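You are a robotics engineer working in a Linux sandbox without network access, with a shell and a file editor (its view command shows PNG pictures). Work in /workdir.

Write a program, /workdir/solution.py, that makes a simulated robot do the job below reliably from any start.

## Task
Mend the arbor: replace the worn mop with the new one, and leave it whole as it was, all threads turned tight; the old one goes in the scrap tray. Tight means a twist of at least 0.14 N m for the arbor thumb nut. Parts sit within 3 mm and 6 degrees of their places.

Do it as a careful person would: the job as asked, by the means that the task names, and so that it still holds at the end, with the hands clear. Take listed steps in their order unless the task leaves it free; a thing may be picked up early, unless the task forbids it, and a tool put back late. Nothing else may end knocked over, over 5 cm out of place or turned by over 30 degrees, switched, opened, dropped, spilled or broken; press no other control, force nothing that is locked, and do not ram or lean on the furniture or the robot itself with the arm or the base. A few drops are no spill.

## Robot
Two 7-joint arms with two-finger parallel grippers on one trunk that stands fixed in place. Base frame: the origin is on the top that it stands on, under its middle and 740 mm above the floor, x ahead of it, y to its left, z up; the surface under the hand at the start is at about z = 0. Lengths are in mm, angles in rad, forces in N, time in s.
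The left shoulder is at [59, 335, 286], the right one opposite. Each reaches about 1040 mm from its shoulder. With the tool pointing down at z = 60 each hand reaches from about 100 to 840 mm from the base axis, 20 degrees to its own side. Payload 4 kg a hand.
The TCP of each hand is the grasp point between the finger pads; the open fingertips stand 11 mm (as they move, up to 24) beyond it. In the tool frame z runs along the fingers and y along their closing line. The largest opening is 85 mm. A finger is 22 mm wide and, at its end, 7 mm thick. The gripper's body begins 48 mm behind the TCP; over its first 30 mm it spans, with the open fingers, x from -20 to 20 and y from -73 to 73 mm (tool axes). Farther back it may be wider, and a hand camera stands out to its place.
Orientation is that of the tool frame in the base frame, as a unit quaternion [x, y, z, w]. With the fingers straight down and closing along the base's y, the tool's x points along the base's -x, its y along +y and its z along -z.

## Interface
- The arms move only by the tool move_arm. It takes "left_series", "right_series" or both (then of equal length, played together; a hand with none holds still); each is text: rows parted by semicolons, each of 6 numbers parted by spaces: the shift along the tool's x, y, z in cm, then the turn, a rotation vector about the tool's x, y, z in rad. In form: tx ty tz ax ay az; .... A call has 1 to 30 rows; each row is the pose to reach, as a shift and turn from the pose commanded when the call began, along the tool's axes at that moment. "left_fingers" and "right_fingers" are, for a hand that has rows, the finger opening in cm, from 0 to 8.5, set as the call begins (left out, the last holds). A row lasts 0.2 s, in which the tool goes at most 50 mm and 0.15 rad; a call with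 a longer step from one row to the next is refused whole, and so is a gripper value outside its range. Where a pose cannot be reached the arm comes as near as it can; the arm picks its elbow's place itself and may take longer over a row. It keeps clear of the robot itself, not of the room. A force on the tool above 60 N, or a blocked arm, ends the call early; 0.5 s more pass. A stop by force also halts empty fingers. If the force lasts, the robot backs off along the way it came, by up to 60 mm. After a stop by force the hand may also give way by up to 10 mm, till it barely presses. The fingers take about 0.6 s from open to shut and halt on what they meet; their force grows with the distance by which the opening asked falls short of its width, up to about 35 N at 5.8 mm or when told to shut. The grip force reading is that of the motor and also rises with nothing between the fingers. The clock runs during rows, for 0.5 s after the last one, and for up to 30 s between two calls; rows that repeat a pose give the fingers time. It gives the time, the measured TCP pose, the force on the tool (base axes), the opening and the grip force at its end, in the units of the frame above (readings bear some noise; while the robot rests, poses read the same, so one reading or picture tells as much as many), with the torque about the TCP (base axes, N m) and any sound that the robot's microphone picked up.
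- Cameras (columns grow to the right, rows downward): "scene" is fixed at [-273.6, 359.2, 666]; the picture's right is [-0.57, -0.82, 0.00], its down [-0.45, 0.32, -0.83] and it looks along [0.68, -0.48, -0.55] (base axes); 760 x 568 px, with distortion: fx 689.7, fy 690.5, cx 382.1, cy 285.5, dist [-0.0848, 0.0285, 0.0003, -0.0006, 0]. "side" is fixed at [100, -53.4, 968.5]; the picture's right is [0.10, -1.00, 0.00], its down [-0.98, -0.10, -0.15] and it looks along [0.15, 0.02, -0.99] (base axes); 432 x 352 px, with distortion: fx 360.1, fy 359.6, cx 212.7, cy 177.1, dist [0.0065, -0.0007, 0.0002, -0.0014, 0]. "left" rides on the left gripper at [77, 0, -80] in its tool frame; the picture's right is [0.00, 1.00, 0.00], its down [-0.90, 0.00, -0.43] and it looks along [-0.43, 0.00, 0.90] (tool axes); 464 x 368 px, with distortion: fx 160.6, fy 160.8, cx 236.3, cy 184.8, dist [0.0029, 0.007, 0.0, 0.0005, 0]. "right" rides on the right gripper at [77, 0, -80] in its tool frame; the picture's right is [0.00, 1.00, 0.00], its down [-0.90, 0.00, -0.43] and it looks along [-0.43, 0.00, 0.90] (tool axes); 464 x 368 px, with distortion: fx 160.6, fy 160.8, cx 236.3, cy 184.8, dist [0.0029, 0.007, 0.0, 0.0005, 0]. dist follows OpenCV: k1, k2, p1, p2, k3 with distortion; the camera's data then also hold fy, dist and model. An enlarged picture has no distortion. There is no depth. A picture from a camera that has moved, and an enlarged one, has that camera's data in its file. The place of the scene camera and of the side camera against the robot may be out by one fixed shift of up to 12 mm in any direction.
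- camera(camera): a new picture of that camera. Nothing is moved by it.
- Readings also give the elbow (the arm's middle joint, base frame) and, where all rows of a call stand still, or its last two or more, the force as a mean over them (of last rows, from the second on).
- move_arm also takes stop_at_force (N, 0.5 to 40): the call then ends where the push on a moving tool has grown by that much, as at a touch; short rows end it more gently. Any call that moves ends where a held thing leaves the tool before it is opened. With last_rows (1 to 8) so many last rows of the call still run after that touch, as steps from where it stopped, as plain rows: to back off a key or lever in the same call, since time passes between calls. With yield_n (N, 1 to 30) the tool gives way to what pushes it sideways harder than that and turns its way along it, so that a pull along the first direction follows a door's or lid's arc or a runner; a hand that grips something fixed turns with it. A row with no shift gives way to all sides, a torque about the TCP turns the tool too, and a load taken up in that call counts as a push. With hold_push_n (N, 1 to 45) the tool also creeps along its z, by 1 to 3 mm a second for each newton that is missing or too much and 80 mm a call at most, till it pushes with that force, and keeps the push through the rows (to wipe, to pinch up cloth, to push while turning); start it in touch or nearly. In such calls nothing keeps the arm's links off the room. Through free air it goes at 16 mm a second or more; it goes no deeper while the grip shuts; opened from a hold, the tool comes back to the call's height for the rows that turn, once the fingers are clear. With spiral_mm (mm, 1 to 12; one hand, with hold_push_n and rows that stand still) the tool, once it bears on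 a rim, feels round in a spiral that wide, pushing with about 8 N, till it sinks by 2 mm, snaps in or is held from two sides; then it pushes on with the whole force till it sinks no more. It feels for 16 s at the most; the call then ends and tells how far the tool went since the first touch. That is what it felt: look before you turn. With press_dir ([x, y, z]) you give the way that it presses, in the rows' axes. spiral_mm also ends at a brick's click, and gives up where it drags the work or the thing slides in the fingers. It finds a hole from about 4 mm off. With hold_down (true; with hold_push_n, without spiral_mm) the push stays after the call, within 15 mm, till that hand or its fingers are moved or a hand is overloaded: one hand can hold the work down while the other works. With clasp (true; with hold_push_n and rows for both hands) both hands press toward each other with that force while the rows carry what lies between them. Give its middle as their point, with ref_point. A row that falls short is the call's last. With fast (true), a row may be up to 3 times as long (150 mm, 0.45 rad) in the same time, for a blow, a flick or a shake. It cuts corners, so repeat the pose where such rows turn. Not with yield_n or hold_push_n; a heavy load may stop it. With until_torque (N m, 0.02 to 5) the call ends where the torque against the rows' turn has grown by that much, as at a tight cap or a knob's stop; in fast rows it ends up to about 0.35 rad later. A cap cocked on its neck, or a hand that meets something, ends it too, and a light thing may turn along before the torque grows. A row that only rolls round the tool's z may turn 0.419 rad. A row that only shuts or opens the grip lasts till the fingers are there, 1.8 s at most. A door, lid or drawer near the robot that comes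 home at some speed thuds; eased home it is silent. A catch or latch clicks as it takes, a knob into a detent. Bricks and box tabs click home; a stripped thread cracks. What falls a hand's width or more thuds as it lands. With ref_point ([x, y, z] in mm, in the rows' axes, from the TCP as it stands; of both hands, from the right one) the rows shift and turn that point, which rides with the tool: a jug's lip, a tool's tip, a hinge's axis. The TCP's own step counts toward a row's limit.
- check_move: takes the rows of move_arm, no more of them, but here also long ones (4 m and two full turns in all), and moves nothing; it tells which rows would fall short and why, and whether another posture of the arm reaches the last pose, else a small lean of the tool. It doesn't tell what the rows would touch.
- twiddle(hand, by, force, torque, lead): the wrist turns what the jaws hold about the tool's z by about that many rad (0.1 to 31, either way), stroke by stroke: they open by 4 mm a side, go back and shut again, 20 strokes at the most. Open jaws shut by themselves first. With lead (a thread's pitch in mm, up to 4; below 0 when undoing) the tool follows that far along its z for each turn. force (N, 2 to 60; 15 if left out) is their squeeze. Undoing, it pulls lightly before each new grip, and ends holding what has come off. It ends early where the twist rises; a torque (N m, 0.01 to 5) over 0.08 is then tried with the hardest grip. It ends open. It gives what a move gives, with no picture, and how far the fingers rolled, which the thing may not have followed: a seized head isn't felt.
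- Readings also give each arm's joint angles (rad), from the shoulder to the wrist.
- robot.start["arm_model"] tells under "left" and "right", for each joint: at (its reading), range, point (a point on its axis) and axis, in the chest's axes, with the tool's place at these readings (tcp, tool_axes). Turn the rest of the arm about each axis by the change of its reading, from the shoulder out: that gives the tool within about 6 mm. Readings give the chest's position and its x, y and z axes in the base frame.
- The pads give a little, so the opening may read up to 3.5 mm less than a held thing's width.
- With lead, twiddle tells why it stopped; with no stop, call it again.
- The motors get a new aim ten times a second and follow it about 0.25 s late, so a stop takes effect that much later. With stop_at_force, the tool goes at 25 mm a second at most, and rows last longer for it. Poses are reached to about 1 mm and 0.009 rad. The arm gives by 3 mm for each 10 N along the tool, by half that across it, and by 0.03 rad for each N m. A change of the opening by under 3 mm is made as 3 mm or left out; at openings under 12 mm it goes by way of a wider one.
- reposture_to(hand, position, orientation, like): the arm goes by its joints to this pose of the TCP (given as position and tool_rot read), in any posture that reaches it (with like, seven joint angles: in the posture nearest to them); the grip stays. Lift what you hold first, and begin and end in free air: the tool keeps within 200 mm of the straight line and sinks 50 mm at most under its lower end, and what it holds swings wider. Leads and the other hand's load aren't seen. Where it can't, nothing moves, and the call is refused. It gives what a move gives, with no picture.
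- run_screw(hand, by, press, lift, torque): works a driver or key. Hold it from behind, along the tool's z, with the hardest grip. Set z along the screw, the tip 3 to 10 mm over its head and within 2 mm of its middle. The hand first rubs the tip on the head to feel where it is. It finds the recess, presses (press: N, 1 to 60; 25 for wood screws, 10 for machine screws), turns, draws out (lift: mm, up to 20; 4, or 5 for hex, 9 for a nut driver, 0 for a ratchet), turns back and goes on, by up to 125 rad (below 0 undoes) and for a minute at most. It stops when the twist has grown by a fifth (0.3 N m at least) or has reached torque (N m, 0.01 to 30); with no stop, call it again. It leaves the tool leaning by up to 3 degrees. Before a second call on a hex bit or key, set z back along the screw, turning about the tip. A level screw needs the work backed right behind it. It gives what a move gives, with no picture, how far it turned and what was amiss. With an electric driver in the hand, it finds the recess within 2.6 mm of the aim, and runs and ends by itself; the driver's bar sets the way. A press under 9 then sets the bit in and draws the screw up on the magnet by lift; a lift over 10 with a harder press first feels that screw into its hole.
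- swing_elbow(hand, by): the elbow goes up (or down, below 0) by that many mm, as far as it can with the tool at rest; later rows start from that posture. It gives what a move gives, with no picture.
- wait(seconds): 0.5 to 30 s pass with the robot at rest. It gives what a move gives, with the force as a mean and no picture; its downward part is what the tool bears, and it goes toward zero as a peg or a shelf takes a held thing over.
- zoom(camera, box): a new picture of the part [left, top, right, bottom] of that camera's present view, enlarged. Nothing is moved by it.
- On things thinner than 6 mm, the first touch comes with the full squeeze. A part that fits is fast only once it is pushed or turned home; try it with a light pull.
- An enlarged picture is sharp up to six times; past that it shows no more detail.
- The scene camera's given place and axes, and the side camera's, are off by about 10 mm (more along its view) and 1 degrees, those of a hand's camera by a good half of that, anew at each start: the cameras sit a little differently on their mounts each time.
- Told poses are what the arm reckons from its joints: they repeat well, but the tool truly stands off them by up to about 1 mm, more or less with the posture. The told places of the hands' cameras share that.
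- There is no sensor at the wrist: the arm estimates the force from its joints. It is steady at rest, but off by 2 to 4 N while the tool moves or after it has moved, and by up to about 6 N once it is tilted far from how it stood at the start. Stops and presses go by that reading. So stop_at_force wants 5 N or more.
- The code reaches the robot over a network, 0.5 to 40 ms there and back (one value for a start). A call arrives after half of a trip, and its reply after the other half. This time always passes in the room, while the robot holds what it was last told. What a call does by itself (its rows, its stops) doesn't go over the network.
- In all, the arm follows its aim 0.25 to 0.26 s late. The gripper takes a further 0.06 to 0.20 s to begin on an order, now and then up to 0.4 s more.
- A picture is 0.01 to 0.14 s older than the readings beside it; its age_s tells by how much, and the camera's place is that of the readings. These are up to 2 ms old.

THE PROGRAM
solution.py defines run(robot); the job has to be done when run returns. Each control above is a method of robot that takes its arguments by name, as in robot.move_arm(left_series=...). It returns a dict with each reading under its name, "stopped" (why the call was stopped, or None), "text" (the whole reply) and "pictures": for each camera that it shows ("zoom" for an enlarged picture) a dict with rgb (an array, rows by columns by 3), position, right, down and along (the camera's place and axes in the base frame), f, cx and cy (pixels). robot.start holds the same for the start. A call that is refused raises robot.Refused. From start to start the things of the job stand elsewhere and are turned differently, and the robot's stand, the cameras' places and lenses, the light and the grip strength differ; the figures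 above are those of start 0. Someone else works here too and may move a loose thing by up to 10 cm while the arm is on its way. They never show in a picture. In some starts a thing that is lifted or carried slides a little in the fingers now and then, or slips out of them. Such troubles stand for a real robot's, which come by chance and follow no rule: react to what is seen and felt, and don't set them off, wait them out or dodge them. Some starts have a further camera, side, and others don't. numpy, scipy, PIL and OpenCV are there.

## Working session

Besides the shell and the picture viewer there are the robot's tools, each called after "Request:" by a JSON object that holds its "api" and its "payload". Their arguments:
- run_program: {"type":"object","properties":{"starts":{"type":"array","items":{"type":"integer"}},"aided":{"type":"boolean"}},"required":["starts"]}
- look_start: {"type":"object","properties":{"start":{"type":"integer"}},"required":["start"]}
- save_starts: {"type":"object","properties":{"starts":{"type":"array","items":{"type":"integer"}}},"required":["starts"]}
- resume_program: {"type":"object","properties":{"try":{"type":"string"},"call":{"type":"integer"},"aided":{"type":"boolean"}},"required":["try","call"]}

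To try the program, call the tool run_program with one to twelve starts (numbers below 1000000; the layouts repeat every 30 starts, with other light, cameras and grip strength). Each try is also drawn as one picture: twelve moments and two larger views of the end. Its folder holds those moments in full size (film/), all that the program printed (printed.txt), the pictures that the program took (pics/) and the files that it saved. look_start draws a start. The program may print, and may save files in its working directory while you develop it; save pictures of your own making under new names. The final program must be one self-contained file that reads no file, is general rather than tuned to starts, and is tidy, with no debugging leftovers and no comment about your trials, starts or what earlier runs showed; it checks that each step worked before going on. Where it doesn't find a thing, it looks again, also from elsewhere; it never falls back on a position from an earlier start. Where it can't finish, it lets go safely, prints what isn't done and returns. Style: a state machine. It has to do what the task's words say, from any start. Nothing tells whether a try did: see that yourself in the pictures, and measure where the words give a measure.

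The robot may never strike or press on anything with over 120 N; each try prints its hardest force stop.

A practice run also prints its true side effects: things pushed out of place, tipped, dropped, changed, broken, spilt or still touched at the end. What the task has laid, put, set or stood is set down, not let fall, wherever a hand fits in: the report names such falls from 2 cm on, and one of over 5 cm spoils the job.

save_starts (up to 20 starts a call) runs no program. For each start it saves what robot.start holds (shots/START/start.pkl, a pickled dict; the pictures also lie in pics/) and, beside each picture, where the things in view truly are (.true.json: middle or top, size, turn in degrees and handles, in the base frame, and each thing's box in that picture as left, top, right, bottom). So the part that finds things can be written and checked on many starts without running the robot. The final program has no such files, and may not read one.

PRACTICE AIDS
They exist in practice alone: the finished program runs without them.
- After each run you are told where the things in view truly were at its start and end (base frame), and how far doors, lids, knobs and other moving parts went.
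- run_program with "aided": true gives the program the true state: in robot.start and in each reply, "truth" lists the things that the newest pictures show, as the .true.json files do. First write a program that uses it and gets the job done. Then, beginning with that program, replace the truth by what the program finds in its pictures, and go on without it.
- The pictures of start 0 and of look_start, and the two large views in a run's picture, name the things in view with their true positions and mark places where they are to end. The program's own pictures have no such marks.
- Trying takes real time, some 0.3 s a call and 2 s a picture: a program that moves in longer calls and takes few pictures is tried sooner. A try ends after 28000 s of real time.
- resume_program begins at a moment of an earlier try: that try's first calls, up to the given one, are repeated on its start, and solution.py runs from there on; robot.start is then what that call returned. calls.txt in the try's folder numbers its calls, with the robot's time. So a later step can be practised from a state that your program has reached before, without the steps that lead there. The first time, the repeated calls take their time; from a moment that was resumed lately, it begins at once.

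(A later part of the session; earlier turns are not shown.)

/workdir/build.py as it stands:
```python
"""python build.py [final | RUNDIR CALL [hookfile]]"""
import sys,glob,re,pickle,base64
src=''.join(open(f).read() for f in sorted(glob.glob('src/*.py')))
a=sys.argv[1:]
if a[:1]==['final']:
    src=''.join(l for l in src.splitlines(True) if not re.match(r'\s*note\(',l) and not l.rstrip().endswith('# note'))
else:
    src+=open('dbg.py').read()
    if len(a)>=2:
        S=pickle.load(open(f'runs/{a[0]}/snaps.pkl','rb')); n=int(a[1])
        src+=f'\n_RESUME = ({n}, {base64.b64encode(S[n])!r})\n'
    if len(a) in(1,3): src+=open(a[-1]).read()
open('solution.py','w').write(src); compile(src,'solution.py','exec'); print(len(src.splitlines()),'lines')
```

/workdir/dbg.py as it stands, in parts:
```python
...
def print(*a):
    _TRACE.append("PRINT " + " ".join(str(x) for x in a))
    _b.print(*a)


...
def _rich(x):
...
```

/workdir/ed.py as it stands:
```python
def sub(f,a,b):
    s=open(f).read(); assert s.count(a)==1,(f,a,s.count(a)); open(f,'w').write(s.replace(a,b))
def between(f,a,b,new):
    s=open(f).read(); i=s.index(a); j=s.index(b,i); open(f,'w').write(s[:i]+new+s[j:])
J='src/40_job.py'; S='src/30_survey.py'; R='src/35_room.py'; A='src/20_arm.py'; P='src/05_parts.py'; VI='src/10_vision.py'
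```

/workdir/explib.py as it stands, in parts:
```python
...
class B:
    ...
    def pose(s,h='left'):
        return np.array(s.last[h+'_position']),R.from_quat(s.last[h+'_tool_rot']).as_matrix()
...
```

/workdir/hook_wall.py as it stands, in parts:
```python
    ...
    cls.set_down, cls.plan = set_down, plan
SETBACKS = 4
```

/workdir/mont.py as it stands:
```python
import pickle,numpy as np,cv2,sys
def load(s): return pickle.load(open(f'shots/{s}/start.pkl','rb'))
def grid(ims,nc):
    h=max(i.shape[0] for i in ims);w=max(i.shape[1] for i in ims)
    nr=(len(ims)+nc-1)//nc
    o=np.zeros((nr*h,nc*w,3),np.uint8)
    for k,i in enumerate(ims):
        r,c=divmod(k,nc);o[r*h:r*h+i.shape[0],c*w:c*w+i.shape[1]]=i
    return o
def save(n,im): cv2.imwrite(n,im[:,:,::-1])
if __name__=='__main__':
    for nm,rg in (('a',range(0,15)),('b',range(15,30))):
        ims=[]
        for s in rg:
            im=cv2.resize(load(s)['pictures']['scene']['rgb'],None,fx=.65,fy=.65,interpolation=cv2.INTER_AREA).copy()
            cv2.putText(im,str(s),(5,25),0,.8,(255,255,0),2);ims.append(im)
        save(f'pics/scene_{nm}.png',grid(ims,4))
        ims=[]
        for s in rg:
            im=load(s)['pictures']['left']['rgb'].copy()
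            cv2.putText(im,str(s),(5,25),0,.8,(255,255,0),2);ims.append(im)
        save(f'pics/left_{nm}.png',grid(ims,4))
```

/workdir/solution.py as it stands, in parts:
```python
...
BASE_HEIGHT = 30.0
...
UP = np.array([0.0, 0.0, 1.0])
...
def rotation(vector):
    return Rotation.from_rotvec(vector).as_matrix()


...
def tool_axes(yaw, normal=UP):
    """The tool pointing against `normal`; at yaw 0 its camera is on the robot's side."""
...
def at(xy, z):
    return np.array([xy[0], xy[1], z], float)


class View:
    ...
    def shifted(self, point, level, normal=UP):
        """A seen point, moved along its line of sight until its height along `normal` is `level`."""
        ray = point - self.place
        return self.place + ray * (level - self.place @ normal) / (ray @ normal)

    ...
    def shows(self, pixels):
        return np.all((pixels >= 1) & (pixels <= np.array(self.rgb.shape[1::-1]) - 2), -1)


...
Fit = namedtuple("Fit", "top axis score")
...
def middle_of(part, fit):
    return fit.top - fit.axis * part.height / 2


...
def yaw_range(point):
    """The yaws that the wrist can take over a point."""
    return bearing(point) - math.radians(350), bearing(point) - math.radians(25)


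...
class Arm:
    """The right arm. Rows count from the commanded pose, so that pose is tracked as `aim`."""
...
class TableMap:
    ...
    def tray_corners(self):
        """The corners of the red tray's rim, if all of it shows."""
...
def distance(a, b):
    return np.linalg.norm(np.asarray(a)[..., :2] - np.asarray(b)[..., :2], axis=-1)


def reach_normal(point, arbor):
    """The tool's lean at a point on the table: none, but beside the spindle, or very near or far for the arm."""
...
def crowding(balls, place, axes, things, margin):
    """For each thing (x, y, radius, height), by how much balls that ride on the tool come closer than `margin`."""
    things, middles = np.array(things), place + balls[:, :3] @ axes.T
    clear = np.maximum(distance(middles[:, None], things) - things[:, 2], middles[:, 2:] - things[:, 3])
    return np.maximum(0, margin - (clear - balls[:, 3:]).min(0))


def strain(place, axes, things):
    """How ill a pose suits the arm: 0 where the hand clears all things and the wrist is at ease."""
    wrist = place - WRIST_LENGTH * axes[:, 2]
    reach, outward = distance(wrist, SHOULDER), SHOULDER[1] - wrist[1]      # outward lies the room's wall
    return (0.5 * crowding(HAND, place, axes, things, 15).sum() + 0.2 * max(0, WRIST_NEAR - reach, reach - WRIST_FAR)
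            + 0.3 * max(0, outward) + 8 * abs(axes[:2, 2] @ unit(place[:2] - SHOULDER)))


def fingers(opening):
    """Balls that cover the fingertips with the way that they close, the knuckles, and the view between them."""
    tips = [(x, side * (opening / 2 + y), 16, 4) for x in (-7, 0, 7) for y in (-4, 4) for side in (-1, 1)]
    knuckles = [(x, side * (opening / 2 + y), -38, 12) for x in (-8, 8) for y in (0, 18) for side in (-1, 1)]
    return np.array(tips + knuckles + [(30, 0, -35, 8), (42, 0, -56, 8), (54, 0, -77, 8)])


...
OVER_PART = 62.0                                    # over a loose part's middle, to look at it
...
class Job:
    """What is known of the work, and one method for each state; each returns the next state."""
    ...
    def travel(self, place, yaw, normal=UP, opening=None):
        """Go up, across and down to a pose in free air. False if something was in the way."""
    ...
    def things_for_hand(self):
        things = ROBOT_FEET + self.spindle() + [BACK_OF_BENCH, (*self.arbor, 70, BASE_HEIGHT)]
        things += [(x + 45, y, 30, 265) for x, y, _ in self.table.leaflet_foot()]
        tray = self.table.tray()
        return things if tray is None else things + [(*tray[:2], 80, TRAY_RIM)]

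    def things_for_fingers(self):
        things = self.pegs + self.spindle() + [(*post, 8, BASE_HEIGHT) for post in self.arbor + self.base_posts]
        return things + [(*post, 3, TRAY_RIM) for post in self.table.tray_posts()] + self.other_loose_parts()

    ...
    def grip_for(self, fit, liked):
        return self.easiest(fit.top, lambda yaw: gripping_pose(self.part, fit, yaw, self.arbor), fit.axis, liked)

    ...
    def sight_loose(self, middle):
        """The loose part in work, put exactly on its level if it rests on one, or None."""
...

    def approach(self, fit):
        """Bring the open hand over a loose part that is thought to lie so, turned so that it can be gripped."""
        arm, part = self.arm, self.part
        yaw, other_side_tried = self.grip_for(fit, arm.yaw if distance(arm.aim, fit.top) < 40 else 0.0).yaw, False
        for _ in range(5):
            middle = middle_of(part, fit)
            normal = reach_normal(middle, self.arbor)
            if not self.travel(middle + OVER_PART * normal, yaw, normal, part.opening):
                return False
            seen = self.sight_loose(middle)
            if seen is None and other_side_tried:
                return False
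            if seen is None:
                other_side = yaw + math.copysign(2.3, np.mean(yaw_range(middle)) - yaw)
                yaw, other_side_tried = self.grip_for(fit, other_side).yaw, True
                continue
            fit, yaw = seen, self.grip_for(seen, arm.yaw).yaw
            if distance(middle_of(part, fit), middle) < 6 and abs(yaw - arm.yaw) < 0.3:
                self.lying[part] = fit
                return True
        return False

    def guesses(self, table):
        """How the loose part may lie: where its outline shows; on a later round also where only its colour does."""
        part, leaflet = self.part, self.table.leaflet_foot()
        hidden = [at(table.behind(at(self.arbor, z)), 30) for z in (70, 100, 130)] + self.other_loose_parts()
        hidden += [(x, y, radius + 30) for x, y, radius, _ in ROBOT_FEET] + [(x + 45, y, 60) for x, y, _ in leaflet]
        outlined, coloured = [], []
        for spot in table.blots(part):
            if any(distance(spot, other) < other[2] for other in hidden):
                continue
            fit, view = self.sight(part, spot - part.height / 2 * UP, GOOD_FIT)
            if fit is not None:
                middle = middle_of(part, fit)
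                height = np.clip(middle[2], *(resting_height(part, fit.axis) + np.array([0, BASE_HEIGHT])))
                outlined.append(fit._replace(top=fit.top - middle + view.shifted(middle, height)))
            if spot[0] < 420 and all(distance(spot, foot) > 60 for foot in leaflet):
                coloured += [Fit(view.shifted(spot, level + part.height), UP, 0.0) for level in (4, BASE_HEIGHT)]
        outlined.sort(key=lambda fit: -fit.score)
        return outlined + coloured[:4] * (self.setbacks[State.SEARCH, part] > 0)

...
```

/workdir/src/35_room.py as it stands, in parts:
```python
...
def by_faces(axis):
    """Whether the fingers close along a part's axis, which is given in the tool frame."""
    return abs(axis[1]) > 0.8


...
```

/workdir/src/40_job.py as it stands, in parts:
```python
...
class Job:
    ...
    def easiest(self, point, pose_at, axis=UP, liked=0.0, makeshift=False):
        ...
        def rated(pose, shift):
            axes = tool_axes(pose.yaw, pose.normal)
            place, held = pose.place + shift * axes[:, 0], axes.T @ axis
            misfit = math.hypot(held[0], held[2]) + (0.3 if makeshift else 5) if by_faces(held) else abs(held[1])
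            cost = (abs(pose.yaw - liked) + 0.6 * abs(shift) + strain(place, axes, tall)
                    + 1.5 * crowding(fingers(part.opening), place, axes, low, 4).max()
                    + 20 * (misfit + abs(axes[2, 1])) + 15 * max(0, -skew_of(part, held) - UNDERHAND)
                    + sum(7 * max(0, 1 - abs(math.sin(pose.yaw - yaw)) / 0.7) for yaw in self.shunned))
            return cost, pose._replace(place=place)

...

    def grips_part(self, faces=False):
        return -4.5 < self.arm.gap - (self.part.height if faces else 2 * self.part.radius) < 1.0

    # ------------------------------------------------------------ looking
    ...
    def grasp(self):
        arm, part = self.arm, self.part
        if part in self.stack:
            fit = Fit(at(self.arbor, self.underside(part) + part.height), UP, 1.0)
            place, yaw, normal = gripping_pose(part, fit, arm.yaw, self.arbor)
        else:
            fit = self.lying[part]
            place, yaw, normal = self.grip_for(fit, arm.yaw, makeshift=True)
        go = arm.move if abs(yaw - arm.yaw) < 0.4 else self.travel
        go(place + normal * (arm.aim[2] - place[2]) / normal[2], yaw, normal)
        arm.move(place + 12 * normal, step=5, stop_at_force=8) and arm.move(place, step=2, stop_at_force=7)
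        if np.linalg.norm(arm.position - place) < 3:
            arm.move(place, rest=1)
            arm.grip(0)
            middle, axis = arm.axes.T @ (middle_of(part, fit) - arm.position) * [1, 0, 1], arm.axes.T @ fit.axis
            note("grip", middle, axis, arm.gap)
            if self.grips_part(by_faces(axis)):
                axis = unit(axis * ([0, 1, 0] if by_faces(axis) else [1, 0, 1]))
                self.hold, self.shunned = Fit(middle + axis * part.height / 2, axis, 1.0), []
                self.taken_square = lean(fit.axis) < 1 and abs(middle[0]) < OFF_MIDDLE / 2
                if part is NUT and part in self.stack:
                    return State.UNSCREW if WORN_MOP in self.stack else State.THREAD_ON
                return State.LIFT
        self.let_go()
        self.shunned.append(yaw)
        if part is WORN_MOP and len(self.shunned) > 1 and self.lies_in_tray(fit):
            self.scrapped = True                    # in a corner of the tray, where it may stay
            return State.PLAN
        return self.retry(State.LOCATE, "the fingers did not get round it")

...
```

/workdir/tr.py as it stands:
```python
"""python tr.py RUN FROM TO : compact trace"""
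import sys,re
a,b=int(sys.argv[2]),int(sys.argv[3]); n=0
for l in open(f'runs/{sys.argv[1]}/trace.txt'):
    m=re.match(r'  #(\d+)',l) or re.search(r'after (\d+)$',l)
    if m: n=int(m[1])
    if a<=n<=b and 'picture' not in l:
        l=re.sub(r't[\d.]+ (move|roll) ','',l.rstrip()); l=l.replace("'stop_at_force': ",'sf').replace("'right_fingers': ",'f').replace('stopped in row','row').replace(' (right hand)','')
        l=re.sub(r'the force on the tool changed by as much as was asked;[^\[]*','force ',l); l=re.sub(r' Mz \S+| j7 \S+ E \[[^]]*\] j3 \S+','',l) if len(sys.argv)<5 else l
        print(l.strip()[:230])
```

```bash
cd /workdir && python tr.py 052_start4 160 226 | cut -c1-210
```

```text
#160 {f4.4} [195.2, -114.1, 200.0] yaw 77.5 lean 0.1 F [-0.4, 0.4, -1.4] gap 44.3 0.1
#161 {sf12, f4.4} [195.0, -114.2, 82.1] yaw 77.5 lean 0.1 F [0.5, 0.4, -0.2] gap 44.3 0.2
#162 {f4.4} [194.9, -114.2, 82.2] yaw 77.5 lean 0.1 F [0.5, 0.5, -0.1] gap 44.3 0.1
NOTE fits thumb nut [(0.3, 0, False), (0.61, 92, False), (0.37, 0, True), (0.53, 93, True)]
NOTE colours thumb nut 0.61 6.10 6.36 1.02
NOTE sight thumb nut [ 195.11 -114.48   19.96] ([ 192.36 -126.46   19.89] [-0.17 -0.98 -0.03] 0.61)
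STATE LOCATE thumb nut after 163
#164 {f4.4} [193.6, -117.2, 77.4] yaw 82.9 lean 0.2 F [0.5, -0.9, -0.3] gap 44.3 0.1
NOTE fits thumb nut [(0.38, 0, False), (0.62, 92, False), (0.38, 0, True), (0.5, 93, True)]
NOTE colours thumb nut 0.62 6.50 6.66 1.02
NOTE sight thumb nut [ 194.18 -116.82   15.2 ] ([ 192.42 -125.96   18.95] [-0.17 -0.99 -0.03] 0.62)
STATE GRASP thumb nut after 165
#166  [193.8, -117.1, 200.0] yaw 82.9 lean 0.4 F [1.6, -1.9, -0.3] gap 44.3 0.1
#167  [194.0, -116.5, 200.2] yaw 172.7 lean 0.4 F [1.5, -1.4, -1.4] gap 44.3 0.2
#168 {sf12} [194.1, -116.2, 76.9] yaw 172.5 lean 0.2 F [0.3, -0.5, -1.0] gap 44.3 0.1
#169  [194.2, -116.0, 77.2] yaw 172.5 lean 0.3 F [0.3, -0.6, -0.9] gap 44.3 0.1
#170 {sf8} [194.0, -117.3, 46.1] yaw 172.5 lean 0.2 F [-0.6, -0.7, 0.3] gap 44.3 0.2   [('nut', [194.0, -118.0, 15.0], 171.0, 90)]
#171 {sf7} [193.9, -116.9, 33.7] yaw 172.5 lean 0.2 F [0.7, -0.3, -1.0] gap 44.3 0.0   [('nut', [194.0, -118.0, 15.0], 171.0, 90)]
#172  [194.0, -116.7, 33.9] yaw 172.5 lean 0.3 F [0.7, -0.3, -1.0] gap 44.3 0.0   [('nut', [194.0, -118.0, 15.0], 171.0, 90)]
#173 t363.9 grip {f0.0} [193.9, -116.7, 34.0] yaw 172.8 lean 0.3 F [0.2, -0.7, -1.1] gap 14.0 36.0   [('nut', [194.0, -117.0, 15.0], 170.0, 89)]
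NOTE grip [-0.1 -0.  18.8] [-0.04  1.    0.03] 14.00
STATE LIFT thumb nut after 173
#174  [194.5, -116.8, 59.2] yaw 172.8 lean 0.3 F [1.2, -0.8, -0.4] gap 14.0 35.9   [('nut', [194.0, -117.0, 40.0], 170.0, 89)]
#175  [193.6, -116.5, 200.1] yaw 172.9 lean 0.3 F [0.0, -2.1, -0.4] gap 14.0 35.2   [('nut', [193.0, -117.0, 181.0], 170.0, 89)]
NOTE stand (7.04 2322 -1.00) [360.  60.   0.] ([-0.1  7.  18.8] [-0.  1.  0.] 1.00) 0.00
STATE STAND_UP thumb nut after 175
#176  [359.7, 60.5, 199.4] yaw -57.4 lean 0.3 F [0.2, 0.6, -0.4] gap 14.0 35.4   [('nut', [361.0, 60.0, 180.0], -59.0, 89)]
#177 {sf12} [359.3, 60.2, 121.1] yaw -57.1 lean 0.4 F [-0.5, -1.1, 0.1] gap 14.0 36.0   [('nut', [360.0, 59.0, 102.0], -59.0, 89)]
#178 {sf12} [359.6, 59.8, 47.6] yaw -57.1 lean 0.3 F [0.6, -0.8, -0.2] gap 14.0 35.7   [('nut', [360.0, 59.0, 28.0], -59.0, 89)]
#179  [359.6, 59.9, 48.0] yaw -57.1 lean 0.3 F [0.7, -0.8, -0.3] gap 14.0 36.3   [('nut', [360.0, 59.0, 29.0], -59.0, 89)]
#180 {sf5} [360.5, 60.7, 33.7] yaw -57.1 lean 0.3 F [1.0, 0.1, 1.5] gap 14.0 35.6 STOP row 18: force [('nut', [361.0, 60.0, 15.0], -59.0, 89)]
#181 t385.2 grip {f4.4} [360.5, 60.6, 33.6] yaw -57.1 lean 0.3 F [0.9, 0.1, 1.2] gap 44.6 0.1   [('nut', [361.0, 60.0, 15.0], -57.0, 90)]
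#182  [360.2, 60.7, 74.5] yaw -57.0 lean 0.1 F [-0.7, 0.7, -0.1] gap 44.6 0.1
#183  [359.2, 60.0, 200.1] yaw -57.0 lean 0.3 F [1.5, 0.1, -1.4] gap 44.6 0.2
PRINT thumb nut: laid down to stand it upright
STATE LOCATE thumb nut after 183
#184 {f4.4} [359.4, 60.4, 199.9] yaw -117.6 lean 0.2 F [-0.8, -0.6, -1.6] gap 44.6 0.0
#185 {sf12, f4.4} [360.5, 59.8, 76.8] yaw -117.5 lean 0.1 F [-0.1, -0.6, -0.7] gap 44.6 0.0
#186 {f4.4} [360.5, 60.1, 77.4] yaw -117.5 lean 0.2 F [0.0, -0.5, -0.7] gap 44.6 0.1
NOTE fits thumb nut [(0.3, 0, False), (0.66, 91, False), (0.36, 0, True), (0.54, 91, True)]
NOTE colours thumb nut 0.66 6.49 6.29 1.02
NOTE sight thumb nut [360.  60.  15.] ([367.35  64.95  17.68] [ 0.84  0.54 -0.01] 0.66)
STATE GRASP thumb nut after 187
#188  [359.8, 60.1, 200.5] yaw -117.5 lean 0.1 F [-0.3, 0.2, -0.9] gap 44.6 0.0
#189  [360.7, 59.5, 200.3] yaw -57.7 lean 0.1 F [1.1, 0.0, 1.4] gap 44.6 0.0
#190 {sf12} [360.9, 59.9, 76.7] yaw -57.8 lean 0.1 F [0.5, -1.2, -0.3] gap 44.6 0.2
#191  [360.9, 59.9, 76.8] yaw -57.8 lean 0.1 F [0.4, -1.2, -0.3] gap 44.6 0.2
#192 {sf8} [361.0, 59.3, 46.1] yaw -57.8 lean 0.0 F [0.5, -1.3, -0.1] gap 44.3 0.1   [('nut', [361.0, 60.0, 15.0], -57.0, 90)]
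#193 {sf7} [361.1, 59.8, 33.8] yaw -57.8 lean 0.1 F [1.6, -1.6, 0.1] gap 44.6 0.0   [('nut', [361.0, 60.0, 15.0], -57.0, 90)]
#194  [361.2, 60.0, 34.2] yaw -57.8 lean 0.1 F [1.6, -1.6, 0.1] gap 44.6 0.1   [('nut', [361.0, 60.0, 15.0], -57.0, 90)]
#195 t413.3 grip {f0.0} [361.2, 60.0, 34.1] yaw -57.8 lean 0.1 F [1.6, -1.4, 0.0] gap 14.0 35.8   [('nut', [362.0, 60.0, 15.0], -57.0, 90)]
NOTE grip [-0.02 -0.   19.01] [0.01 1.   0.01] 14.00
STATE LIFT thumb nut after 195
#196  [360.4, 60.0, 59.1] yaw -57.7 lean 0.1 F [0.7, -2.1, -1.0] gap 14.0 35.5   [('nut', [361.0, 60.0, 40.0], -57.0, 90)]
#197  [360.4, 59.8, 199.9] yaw -57.7 lean 0.1 F [-1.4, -0.5, -0.6] gap 14.0 35.3   [('nut', [361.0, 60.0, 180.0], -57.0, 90)]
NOTE stand (7.04 2322 -1.00) [360.  60.   0.] ([-0.02  7.   19.01] [0. 1. 0.] 1.00) 0.00
STATE STAND_UP thumb nut after 197
#198 {sf12} [360.5, 59.9, 121.3] yaw -57.3 lean 0.1 F [1.1, -0.7, -1.6] gap 14.0 36.2   [('nut', [361.0, 60.0, 102.0], -57.0, 90)]
#199 {sf12} [359.8, 59.9, 47.6] yaw -57.3 lean 0.1 F [0.6, -1.4, 0.1] gap 14.0 36.0   [('nut', [360.0, 60.0, 28.0], -57.0, 90)]
#200  [359.5, 60.2, 48.1] yaw -57.3 lean 0.1 F [0.8, -1.4, -0.1] gap 14.0 35.6   [('nut', [360.0, 60.0, 29.0], -57.0, 90)]
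#201 {sf5} [360.1, 59.9, 34.1] yaw -57.3 lean 0.1 F [-0.2, -0.2, 0.8] gap 14.0 35.4 STOP row 18: force [('nut', [361.0, 60.0, 15.0], -57.0, 90)]
#202 t430.3 grip {f4.4} [360.1, 59.9, 34.1] yaw -57.3 lean 0.1 F [-0.2, -0.1, 0.5] gap 44.6 0.0   [('nut', [361.0, 60.0, 15.0], -57.0, 90)]
#203  [360.0, 60.1, 74.3] yaw -57.3 lean 0.1 F [1.1, 0.1, 0.4] gap 44.6 0.1
#204  [359.8, 59.3, 200.1] yaw -57.3 lean 0.3 F [0.1, -0.5, -0.9] gap 44.6 0.1
PRINT thumb nut: laid down to stand it upright
STATE LOCATE thumb nut after 204
#205 {f4.4} [360.1, 60.1, 200.2] yaw -117.3 lean 0.1 F [3.1, -0.9, -0.1] gap 44.6 0.1
#206 {sf12, f4.4} [360.2, 59.9, 77.1] yaw -117.3 lean 0.1 F [0.5, -0.4, -0.3] gap 44.3 0.0
#207 {f4.4} [360.0, 59.8, 77.0] yaw -117.3 lean 0.1 F [0.5, -0.4, -0.3] gap 44.3 0.0
NOTE fits thumb nut [(0.3, 0, False), (0.67, 91, False), (0.34, 0, True), (0.54, 91, True)]
NOTE colours thumb nut 0.67 6.00 5.96 1.02
NOTE sight thumb nut [360.  60.  15.] ([366.22  65.15  17.85] [ 0.84  0.54 -0.01] 0.67)
STATE GRASP thumb nut after 208
#209  [359.7, 60.5, 200.3] yaw -117.3 lean 0.2 F [0.7, 0.2, -1.2] gap 44.6 0.0
#210  [360.2, 59.4, 200.5] yaw -57.6 lean 0.1 F [0.1, 1.2, 0.2] gap 44.6 0.1
#211 {sf12} [359.4, 59.5, 76.1] yaw -57.7 lean 0.0 F [0.3, -1.0, -0.1] gap 44.3 0.1
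#212  [359.5, 59.7, 76.6] yaw -57.7 lean 0.1 F [0.3, -1.0, -0.1] gap 44.3 0.0
#213 {sf8} [359.3, 59.6, 45.8] yaw -57.7 lean 0.1 F [1.6, -1.2, -0.4] gap 44.6 0.0   [('nut', [361.0, 60.0, 15.0], -57.0, 90)]
#214 {sf7} [358.8, 58.8, 33.7] yaw -57.7 lean 0.1 F [1.6, -2.6, -0.3] gap 44.6 0.0   [('nut', [361.0, 60.0, 15.0], -57.0, 90)]
#215  [359.0, 59.0, 34.0] yaw -57.7 lean 0.1 F [1.7, -2.6, -0.3] gap 44.6 0.1   [('nut', [361.0, 60.0, 15.0], -57.0, 90)]
#216 t458.6 grip {f0.0} [358.9, 59.0, 34.0] yaw -57.7 lean 0.1 F [1.5, -2.6, -0.2] gap 14.0 36.0   [('nut', [359.0, 59.0, 15.0], -61.0, 89)]
NOTE grip [ 0.3  0.  18.9] [0.01 1.   0.01] 14.00
STATE LIFT thumb nut after 216
#217  [359.0, 59.4, 58.8] yaw -57.6 lean 0.0 F [0.8, -0.9, -1.0] gap 14.0 35.4   [('nut', [359.0, 59.0, 39.0], -61.0, 89)]
#218  [358.9, 59.8, 199.9] yaw -57.6 lean 0.0 F [0.9, 0.5, -2.3] gap 14.0 36.5   [('nut', [359.0, 60.0, 180.0], -61.0, 89)]
NOTE stand (6.99 2171 -1.00) [354.  24.   0.] ([ 0.3  7.  18.9] [0. 1. 0.] 1.00) 0.00
STATE STAND_UP thumb nut after 218
#219  [353.9, 24.9, 199.6] yaw -57.2 lean 0.3 F [1.0, 0.5, -0.6] gap 14.0 35.3   [('nut', [354.0, 25.0, 180.0], -60.0, 89)]
#220 {sf12} [354.0, 24.1, 121.4] yaw -57.2 lean 0.2 F [0.9, -0.2, 0.1] gap 14.0 35.3   [('nut', [354.0, 24.0, 102.0], -60.0, 89)]
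#221 {sf12} [354.3, 23.0, 48.0] yaw -57.2 lean 0.1 F [0.5, 0.0, -0.7] gap 14.0 36.1   [('nut', [355.0, 23.0, 28.0], -60.0, 89)]
#222  [354.4, 23.2, 48.1] yaw -57.2 lean 0.1 F [0.4, -0.1, -0.6] gap 14.0 35.9   [('nut', [355.0, 23.0, 29.0], -60.0, 89)]
#223 {sf5} [354.4, 23.7, 33.9] yaw -57.2 lean 0.1 F [1.0, -0.1, -0.4] gap 14.0 35.9 STOP row 19: force [('nut', [355.0, 24.0, 15.0], -60.0, 89)]
#224 t476.4 grip {f4.4} [354.4, 23.7, 33.9] yaw -57.2 lean 0.1 F [0.9, -0.1, -0.9] gap 44.6 0.1   [('nut', [355.0, 24.0, 15.0], -57.0, 90)]
#225  [354.3, 23.1, 74.1] yaw -57.2 lean 0.1 F [1.5, 0.2, -1.4] gap 44.6 0.0
#226  [354.3, 23.7, 200.5] yaw -57.2 lean 0.1 F [1.4, -0.3, 0.0] gap 44.6 0.1
PRINT thumb nut: laid down to stand it upright
STATE LOCATE thumb nut after 226
```

```bash
cd /workdir && sed -n '/PRINT SETUP thumb/,/not in sight/p' runs/052_start2/trace.txt | grep -vE "^  #[0-9]+ t" | cut -c1-190 | head -40; echo ======; sed -n '/PRINT SETUP collar face/,/not in sight/p' runs/052_start3/trace.txt | grep -vE "^  #[0-9]+ t" | cut -c1-190 | head -50
```

```text
PRINT SETUP thumb nut side at scrap tray [ 359.91 -300.95    0.  ]
STATE SEARCH thumb nut after 150
  #155 picture 18 [0, 0, 260, 210]
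  #156 picture 19 [204, 0, 464, 210]
    NOTE blot [282.71 360.71  18.  ] 129.19
  #157 picture 20 [349, 104, 427, 166]
    NOTE fits thumb nut [(0.33, 0, False), (0.33, 0, True), (0.37, 28, True)]
    NOTE sight thumb nut [282.71 360.71  11.  ] None
    NOTE blot [366.86 509.45  18.  ] 257.99
  #158 picture 21 [387, 140, 464, 201]
    NOTE fits thumb nut [(0.25, 0, False), (0.27, 0, True)]
    NOTE sight thumb nut [366.86 509.45  11.  ] None
    NOTE blot [ 360.99 -308.62   18.  ] 207.15
  #159 picture 22 [64, 139, 141, 201]
    NOTE fits thumb nut [(0.34, 0, False), (0.41, 93, False), (0.28, 0, True), (0.46, 89, True)]
    NOTE sight thumb nut [ 360.99 -308.62   11.  ] None
    NOTE blot [312.07 350.93  18.  ] 157.57
  #160 picture 23 [340, 118, 417, 179]
    NOTE fits thumb nut [(0.34, 0, False), (0.45, 36, False), (0.29, 0, True), (0.38, 38, True)]
    NOTE sight thumb nut [312.07 350.93  11.  ] None
  #163 picture 24 [0, 0, 260, 210]
  #164 picture 25 [204, 0, 464, 210]
    NOTE blot [264.18  17.36  18.  ] 47.43
  #165 picture 26 [234, 158, 312, 219]
    NOTE fits thumb nut [(0.14, 0, False), (0.14, 0, True)]
    NOTE sight thumb nut [264.18  17.36  11.  ] None
  #168 picture 27 [0, 0, 260, 210]
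  #169 picture 28 [204, 0, 464, 210]
    NOTE blot [200.64 -87.51  18.  ] -20.65
  #172 picture 29 [0, 0, 260, 210]
  #173 picture 30 [204, 0, 464, 210]
    NOTE blot [197.33 -40.31  18.  ] -13.59
    NOTE blot [358.96 158.32  18.  ] 238.20
  #174 picture 31 [75, 157, 152, 219]
    NOTE fits thumb nut [(0.41, 0, False), (0.6, 96, False), (0.4, 0, True), (0.51, 97, True)]
    NOTE colours thumb nut 0.60 7.05 1.42 2.43
    NOTE sight thumb nut [358.96 158.32  11.  ] None
    NOTE blot [327.81  31.74  18.  ] 134.67
  #175 picture 32 [114, 120, 191, 181]
    NOTE fits thumb nut [(0.26, 0, False), (0.22, 0, True), (0.38, 61, True)]
======
PRINT SETUP collar face at scrap tray [ 285.38 -162.01    0.  ]
STATE SEARCH collar after 376
  #381 picture 47 [0, 0, 260, 210]
  #382 picture 48 [204, 0, 464, 210]
    NOTE blot [286.15 495.05  20.  ] 182.06
  #383 picture 49 [387, 109, 464, 171]
    NOTE fits collar [(0.31, 0, False), (0.36, 56, False)]
    NOTE sight collar [286.15 495.05  12.  ] None
    NOTE blot [ 116.91 -296.68   20.  ] -26.39
    NOTE blot [ 140.26 -329.75   20.  ] -14.57
    NOTE blot [ 286.15 -160.51   20.  ] 147.51
  #384 picture 50 [108, 111, 185, 172]
    NOTE fits collar [(0.33, 0, False), (0.4, 43, False)]
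    NOTE sight collar [ 286.15 -160.51   12.  ] None
  #387 picture 51 [0, 0, 260, 210]
  #388 picture 52 [204, 0, 464, 210]
    NOTE blot [61.4  7.6 20. ] -63.13
    NOTE blot [ 283.61 -160.51   20.  ] 150.04
  #389 picture 53 [59, 136, 136, 197]
    NOTE fits collar [(0.26, 0, False)]
    NOTE sight collar [ 283.61 -160.51   12.  ] None
    NOTE blot [185.07  84.89  20.  ] -16.45
    NOTE blot [283.61 -19.45  20.  ] 40.00
  #390 picture 54 [133, 157, 210, 219]
    NOTE fits collar [(0.28, 0, False)]
    NOTE sight collar [283.61 -19.45  12.  ] None
  #393 picture 55 [0, 0, 260, 210]
  #394 picture 56 [204, 0, 464, 210]
    NOTE blot [64.64 12.99 20.  ] -59.07
    NOTE blot [194.1   82.55  20.  ] 3.24
  #395 picture 57 [201, 120, 279, 181]
    NOTE fits collar [(0.35, 0, False)]
    NOTE sight collar [194.1   82.55  12.  ] None
    NOTE blot [240.47  94.14  20.  ] 46.61
  #396 picture 58 [226, 109, 303, 170]
    NOTE fits collar [(0.22, 0, False)]
    NOTE sight collar [240.47  94.14  12.  ] None
    NOTE blot [304.23 -17.92  20.  ] 41.03
  #397 picture 59 [262, 158, 340, 219]
    NOTE fits collar [(0.33, 0, False)]
    NOTE sight collar [304.23 -17.92  12.  ] None
  #400 picture 60 [0, 0, 260, 210]
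  #401 picture 61 [204, 0, 464, 210]
    NOTE blot [65.99  4.56 20.  ] -58.85
    NOTE blot [243.75  79.92  20.  ] 47.14
  #402 picture 62 [168, 98, 245, 159]
    NOTE fits collar [(0.13, 0, False), (0.26, 63, False)]
    NOTE sight collar [243.75  79.92  12.  ] None
    NOTE blot [226.36  29.68  20.  ] 46.05
  #403 picture 63 [196, 86, 274, 147]
```

```bash
cd /workdir && python - <<'E'
import pickle,re,numpy as np
for run,tgt,n0 in (('052_start3',(285,-162),376),('052_start1',(331,-160),0),('052_start2',(360,-301),150)):
    L=pickle.load(open(f'runs/{run}/log.pkl','rb'))
    print(run,[(i,l['n'],[round(x) for x in l['tcp']]) for i,l in enumerate(L) if l['n']>n0 and 'approach' in l['who'] and np.hypot(l['tcp'][0]-tgt[0],l['tcp'][1]-tgt[1])<35][:16])
E
echo; sed -n '/PRINT SETUP collar stand/,/RECOVERED/p' runs/052_start1/trace.txt | grep -nE "STATE|STOP|NOTE grip|NOTE sight|MOVED" | cut -c1-250 | head -20
echo; sed -n '/PRINT SETUP thumb/,/RECOVERED/p' runs/052_start3/trace.txt | grep -nE "STATE|STOP|NOTE grip|MOVED" | cut -c1-290 | head -24
```

```text
052_start3 [(77, 425, [293, -160, 72]), (78, 431, [292, -160, 72]), (87, 457, [287, -161, 74]), (88, 463, [287, -160, 74]), (89, 468, [281, -146, 100]), (90, 473, [282, -146, 100]), (94, 483, [284, -161, 74]), (95, 489, [284, -161, 74]), (96, 494, [267, -142, 100]), (97, 499, [267, -141, 100]), (141, 620, [292, -160, 71]), (142, 626, [292, -160, 71]), (147, 646, [284, -163, 74]), (148, 652, [285, -162, 74]), (149, 654, [286, -159, 100]), (150, 659, [285, -159, 99])]
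052_start1 [(66, 335, [337, -159, 77]), (67, 341, [337, -159, 77]), (86, 389, [331, -158, 74]), (87, 395, [331, -159, 74]), (88, 400, [324, -143, 100]), (89, 405, [324, -142, 100]), (112, 486, [332, -156, 76]), (113, 492, [332, -157, 76]), (114, 494, [331, -160, 72]), (115, 500, [331, -159, 72]), (134, 547, [335, -157, 74]), (135, 552, [335, -157, 74]), (136, 557, [328, -140, 100]), (137, 562, [327, -141, 100]), (160, 645, [337, -150, 74]), (161, 650, [337, -150, 74])]
052_start2 [(53, 223, [361, -309, 73]), (54, 229, [361, -308, 73]), (55, 234, [351, -285, 99]), (56, 239, [351, -285, 99]), (95, 367, [367, -304, 73]), (96, 373, [367, -304, 73]), (97, 378, [362, -292, 99]), (98, 383, [362, -291, 99]), (109, 416, [362, -308, 73]), (110, 422, [361, -309, 73]), (111, 427, [352, -285, 99]), (112, 432, [352, -284, 99]), (155, 581, [367, -304, 74]), (156, 587, [367, -304, 74]), (157, 592, [362, -291, 99]), (158, 597, [362, -291, 99])]

2:STATE SEARCH collar after 1051
12:    NOTE sight collar [282.27 444.55  12.  ] None
16:    NOTE sight collar [317.31 497.1   12.  ] None
20:    NOTE sight collar [307.58 475.69  12.  ] None
30:    NOTE sight collar [ 331.21 -184.58   12.  ] ([ 327.15 -190.43   15.72] [-0. -0.  1.] 0.66)
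34:    NOTE sight collar [327.34 -84.02  12.  ] None
39:    NOTE sight collar [257.72 -56.94  12.  ] None
46:    NOTE sight collar [ 327.08 -190.23    8.  ] ([ 327.17 -189.42   16.97] [-0. -0.  1.] 0.64)
47:STATE LOCATE collar after 1071
52:    NOTE sight collar [ 327.07 -189.95    8.  ] ([ 327.21 -189.55   16.69] [ 0. -0.  1.] 0.60)
53:STATE GRASP collar after 1073
58:MOVED scrap tray [266.0, -139.0, 14.0] -103.0 -> [271.0, -136.0, 14.0] -106.0
60:    NOTE grip [ 0.06  0.   20.3 ] [ 0.  0. -1.] 21.60
64:STATE LOCATE collar after 1080
72:    NOTE sight collar [ 327.11 -189.91    8.  ] ([ 328.56 -190.65   15.44] [ 0. -0.  1.] 0.51)
80:    NOTE sight collar [ 328.51 -190.34    8.  ] ([ 328.02 -189.88   17.21] [0. 0. 1.] 0.51)
81:STATE GRASP collar after 1090
87:    NOTE grip [ 7.79 -0.   20.23] [ 0.  0. -1.] 18.40
88:STATE LIFT collar after 1095
91:STATE SET_DOWN collar after 1097

2:STATE SEARCH thumb nut after 151
33:STATE LOCATE thumb nut after 165
39:STATE GRASP thumb nut after 167
48:    NOTE grip [ 0.92  0.   19.42] [ 0.03 -1.    0.02] 16.80
52:STATE LOCATE thumb nut after 177
69:STATE GRASP thumb nut after 187
78:    NOTE grip [ 0.22  0.   18.91] [ 0.   -1.    0.02] 16.80
82:STATE LOCATE thumb nut after 197
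91:STATE GRASP thumb nut after 202
97:    NOTE grip [-7.89  0.   19.41] [1.   0.   0.01] 28.90
98:STATE LIFT thumb nut after 207
102:STATE STAND_UP thumb nut after 209
108:  #215 t454.8 move {'stop_at_force': 5} [369.5, -263.3, 26.2] yaw 102.0 lean 60.3 F [-2.5, 0.8, 1.0] Mz 0.18 gap 28.9 35.7 j7 -1.581 E [27, 89, 274] j3 1.258 STOP stopped in row 22 (right hand): the force on the tool changed by as much as was asked; the commanded pose now   [('nut', [3
113:STATE LOCATE thumb nut after 218
122:STATE GRASP thumb nut after 223
128:    NOTE grip [ 0.05  0.   19.1 ] [ 0. -0. -1.] 29.20
129:STATE LIFT thumb nut after 228
```

```bash
cd /workdir && python - <<'E'
import pickle,cv2,numpy as np
from mont import grid,save
ims=[]
for run,idx in (('052_start3',(77,78,87,88)),('052_start1',(66,67,112,113)),('052_start2',(53,54,55,56))):
    L=pickle.load(open(f'runs/{run}/log.pkl','rb'))
    for i in idx:
        im=cv2.imdecode(L[i]['pic']['rgb'],1); im=cv2.resize(im,(360,285),interpolation=cv2.INTER_AREA).copy()
        cv2.putText(im,f"{run[-6:]} {i}",(5,20),0,.6,(255,255,0),2); ims.append(im)
save('pics/wall1.png',grid(ims,4))
E
```

```text
(no output)
```

View /workdir/pics/wall1.png

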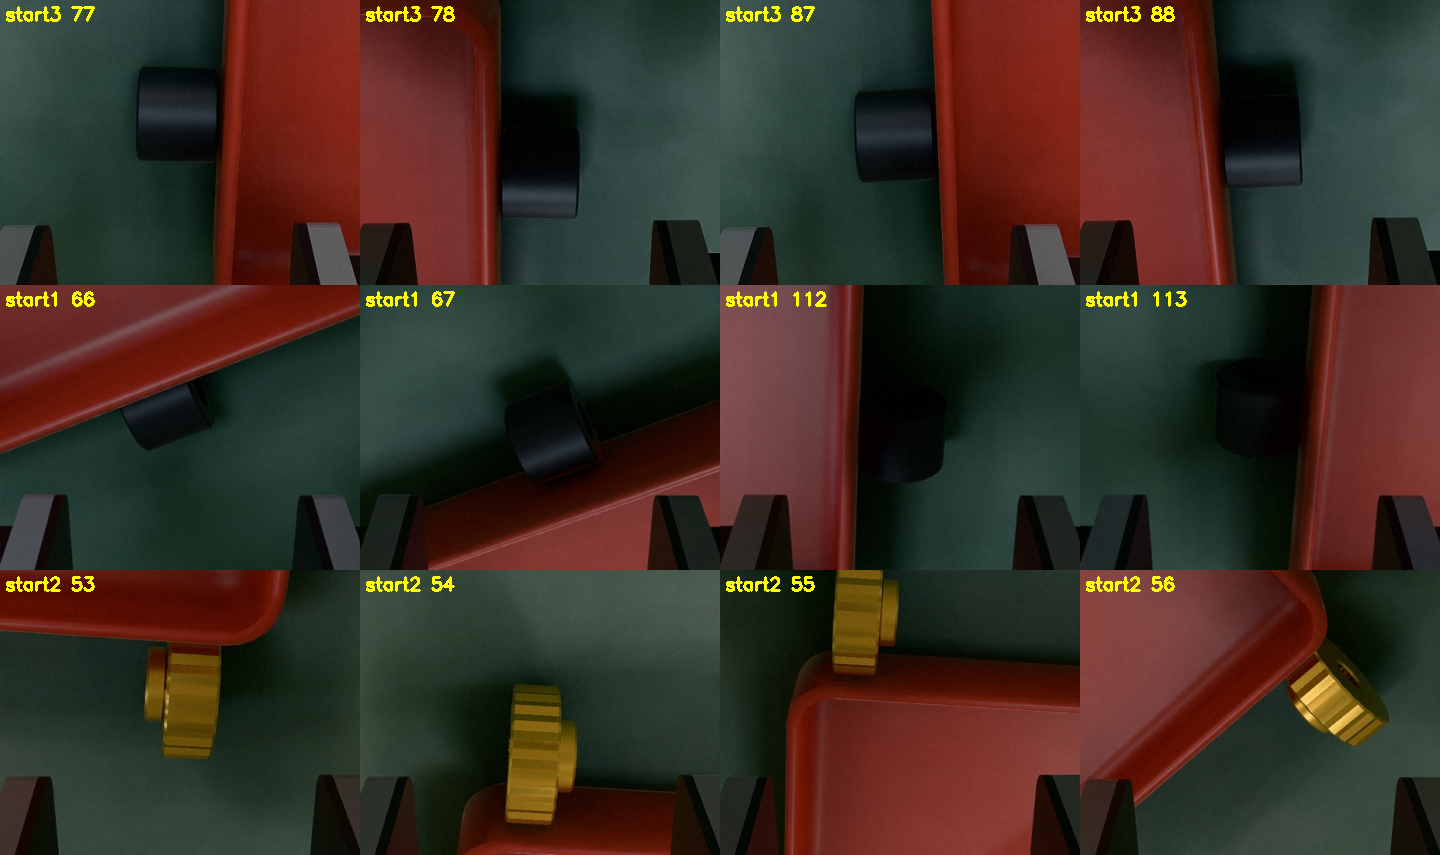

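```bash
cd /workdir && python build.py >/dev/null && cp solution.py devmod.py && cp final_v4.py solution.py && cat > t39.py <<'E'
import pickle,zlib,glob,numpy as np,math
import devmod as D
from devmod import *
def job_at(run,n):
    S=pickle.load(open(f'runs/{run}/snaps.pkl','rb'))
    state,arm=pickle.loads(zlib.decompress(S[n]))
    job=Job.__new__(Job); job.__dict__.update(D._rich(state)); job.arm=Arm.__new__(Arm); job.arm.__dict__.update(arm)
    return job
if __name__=='__main__':
    for run in sorted(glob.glob('runs/0[345]*/snaps.pkl'))[-26:]:
        run=run.split('/')[1]
        S=pickle.load(open(f'runs/{run}/snaps.pkl','rb')); L=pickle.load(open(f'runs/{run}/log.pkl','rb'))
        tr=[t for l in L for t in l['truth'] or [] if t['name']=='scrap tray']
        ns=[n for n in sorted(S) if n>36]
        if not tr or not ns: continue
        try: job=job_at(run,ns[0])
        except Exception as e: continue
        t=tr[0]; M=rotation(UP*math.radians(t['yaw']))
        c=np.array(job.table.tray_corners())
        if not len(c): continue
        q=(c-at(t['centre'],0))@M
        D._b.print(run,t['size'][:2],'x edges',np.round([np.sort(q[:,0])[:2].mean(),np.sort(q[:,0])[2:].mean()],1),'y edges',np.round([np.sort(q[:,1])[:2].mean(),np.sort(q[:,1])[2:].mean()],1),'yaw',t['yaw'],t['centre'][:2])
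E
python t39.py
```

```text
035_start324 [130.0, 120.0] x edges [-61.9  65.2] y edges [-58.1  58. ] yaw -89.0 [262.0, -76.0]
036_start301 [130.0, 120.0] x edges [-64.9  66.4] y edges [-56.8  61.1] yaw -103.0 [264.0, -138.0]
036_start303 [130.0, 120.0] x edges [-62.9  65.9] y edges [-57.9  59.9] yaw -82.0 [261.0, -92.0]
036_start305 [130.0, 120.0] x edges [-65.8  65.2] y edges [-55.9  60.3] yaw -90.0 [310.0, -150.0]
036_start309 [130.0, 120.0] x edges [-68.1  68.2] y edges [-57.   61.3] yaw -96.0 [264.0, -214.0]
036_start311 [130.0, 120.0] x edges [-70.4  67.8] y edges [-57.4  60.2] yaw -95.0 [262.0, -248.0]
036_start318 [130.0, 120.0] x edges [-65.3  67.1] y edges [-60.1  61.8] yaw -108.0 [315.0, -171.0]
036_start322 [130.0, 120.0] x edges [-64.4  66.3] y edges [-59.3  61.9] yaw -109.0 [318.0, -151.0]
036_start324 [130.0, 120.0] x edges [-61.9  65.2] y edges [-58.1  58. ] yaw -89.0 [262.0, -76.0]
038_start402 [130.0, 120.0] x edges [-67.9  68. ] y edges [-58.8  59.4] yaw -73.0 [263.0, -210.0]
038_start406 [130.0, 120.0] x edges [-62.6  64.7] y edges [-58.2  58. ] yaw -90.0 [260.0, -100.0]
038_start407 [130.0, 120.0] x edges [-64.5  64.4] y edges [-59.2  59.7] yaw -96.0 [315.0, -89.0]
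043_start105 [130.0, 120.0] x edges [-69.9  68.9] y edges [-58.9  59.2] yaw -75.0 [313.0, -237.0]
043_start118 [130.0, 120.0] x edges [-65.4  67.4] y edges [-56.9  61.1] yaw -90.0 [315.0, -169.0]
043_start406 [130.0, 120.0] x edges [-62.6  66.6] y edges [-56.3  59.9] yaw -90.0 [260.0, -100.0]
043_start413 [130.0, 120.0] x edges [-68.3  67.4] y edges [-58.5  59.6] yaw -71.0 [313.0, -178.0]
043_start418 [130.0, 120.0] x edges [-65.5  67.2] y edges [-58.8  57.4] yaw -90.0 [315.0, -169.0]
047_start422 [130.0, 120.0] x edges [-68.7  65.9] y edges [-57.8  58.3] yaw -89.0 [316.0, -221.0]
047_start427 [130.0, 120.0] x edges [-67.1  67.3] y edges [-57.6  60.2] yaw -92.0 [270.0, -175.0]
052_start1 [130.0, 120.0] x edges [-64.7  67.1] y edges [-56.7  61.5] yaw -103.0 [264.0, -138.0]
052_start2 [130.0, 120.0] x edges [-68.7  67.7] y edges [-55.9  62.1] yaw -89.0 [316.0, -221.0]
052_start3 [130.0, 120.0] x edges [-63.   66.4] y edges [-58.1  59.5] yaw -82.0 [261.0, -92.0]
052_start4 [130.0, 120.0] x edges [-65.5  65.7] y edges [-57.2  60.2] yaw -99.0 [267.0, -143.0]
```

```bash
cd /workdir && python - <<'E'
from ed import *
between(R,'def fingers(opening):','    knuckles','''def width_of(part, axis):
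    """Between the fingers, given the part's axis in the tool frame."""
    return part.height if by_faces(axis) else 2 * part.radius


def fingers(opening, width):
    """Balls that cover the fingertips with the way that they close, the knuckles, and the view between them."""
    way = np.linspace(width / 2, opening / 2 + 4, 4)
    tips = [(x, side * y, 16, 4) for x in (-7, 0, 7) for y in way for side in (-1, 1)]
''')
sub(J,"crowding(fingers(part.opening), place, axes, low, 4).max()","crowding(fingers(part.opening, width_of(part, held)), place, axes, low, 4).max()")
sub(J,'''    def grips_part(self, faces=False):
        return -4.5 < self.arm.gap - (self.part.height if faces else 2 * self.part.radius) < 1.0
''','''    def lacks_room(self, pose):
        balls = fingers(self.part.opening, 2 * self.part.radius)
        return crowding(balls, pose.place, tool_axes(pose.yaw, pose.normal), self.things_for_fingers(), 0).any()

    def grips_part(self, axis=UP):
        return -4.5 < self.arm.gap - width_of(self.part, axis) < 1.0
''')
sub(J,"if self.grips_part(by_faces(axis)):","if self.grips_part(axis):")
sub(J,'''            place, yaw, normal = self.grip_for(fit, arm.yaw, makeshift=True)
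''','''            makeshift = bool(self.shunned) or self.lacks_room(self.grip_for(fit, arm.yaw))
            place, yaw, normal = self.grip_for(fit, arm.yaw, makeshift)
''')
between(J,'    def approach(self, fit):','    def guesses(','''    def approach(self, fit):
        """Bring the open hand over a loose part that is thought to lie so, turned so that it can be gripped."""
        arm, part, blind_yaws, found = self.arm, self.part, [], False
        yaw = self.grip_for(fit, arm.yaw if distance(arm.aim, fit.top) < 40 else 0.0).yaw
        for _ in range(6):
            middle = middle_of(part, fit)
            normal = reach_normal(middle, self.arbor)
            if not self.travel(middle + OVER_PART * normal, yaw, normal, part.opening):
                return False
            seen = self.sight_loose(middle)
            if seen is not None:
                fit, yaw = seen, self.grip_for(seen, arm.yaw).yaw
                found = distance(middle_of(part, fit), middle) < 6
                if found and abs(yaw - arm.yaw) < 0.3:
                    break
            elif found or len(blind_yaws) == 2:
                break
            else:
                blind_yaws.append(yaw)
                yaw = self.other_side(normal, blind_yaws)
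        if found:
            self.lying[part] = fit
        return found

    def other_side(self, normal, yaws):
        """A yaw a third of a turn from the given ones: a part on its side is known only where a face shows."""
        place, tall = self.arm.aim, self.things_for_hand()
        return min(np.linspace(*yaw_range(place), 34), key=lambda yaw: (
            strain(place, tool_axes(yaw, normal), tall) + 8 * np.abs(np.cos(yaw - np.array(yaws)) + 0.5).sum()))

''')
sub(J,'''                coloured += [Fit(view.shifted(spot, level + part.height), UP, 0.0) for level in (4, BASE_HEIGHT)]
''','''                low, high = (Fit(view.shifted(spot, level + part.height), UP, 0.0) for level in (4, BASE_HEIGHT))
                coloured += [low, high] if distance(high.top, self.arbor) < 80 else [low]
''')
E
sed -i 's/^SETBACKS = 4/SETBACKS = 3/' hook_wall.py
python build.py final && awk 'length>120' solution.py; python -m pyflakes solution.py 2>&1 | head; python build.py hook_wall.py
```

```text
1443 lines
python3.13: No module named pyflakes
1716 lines
```

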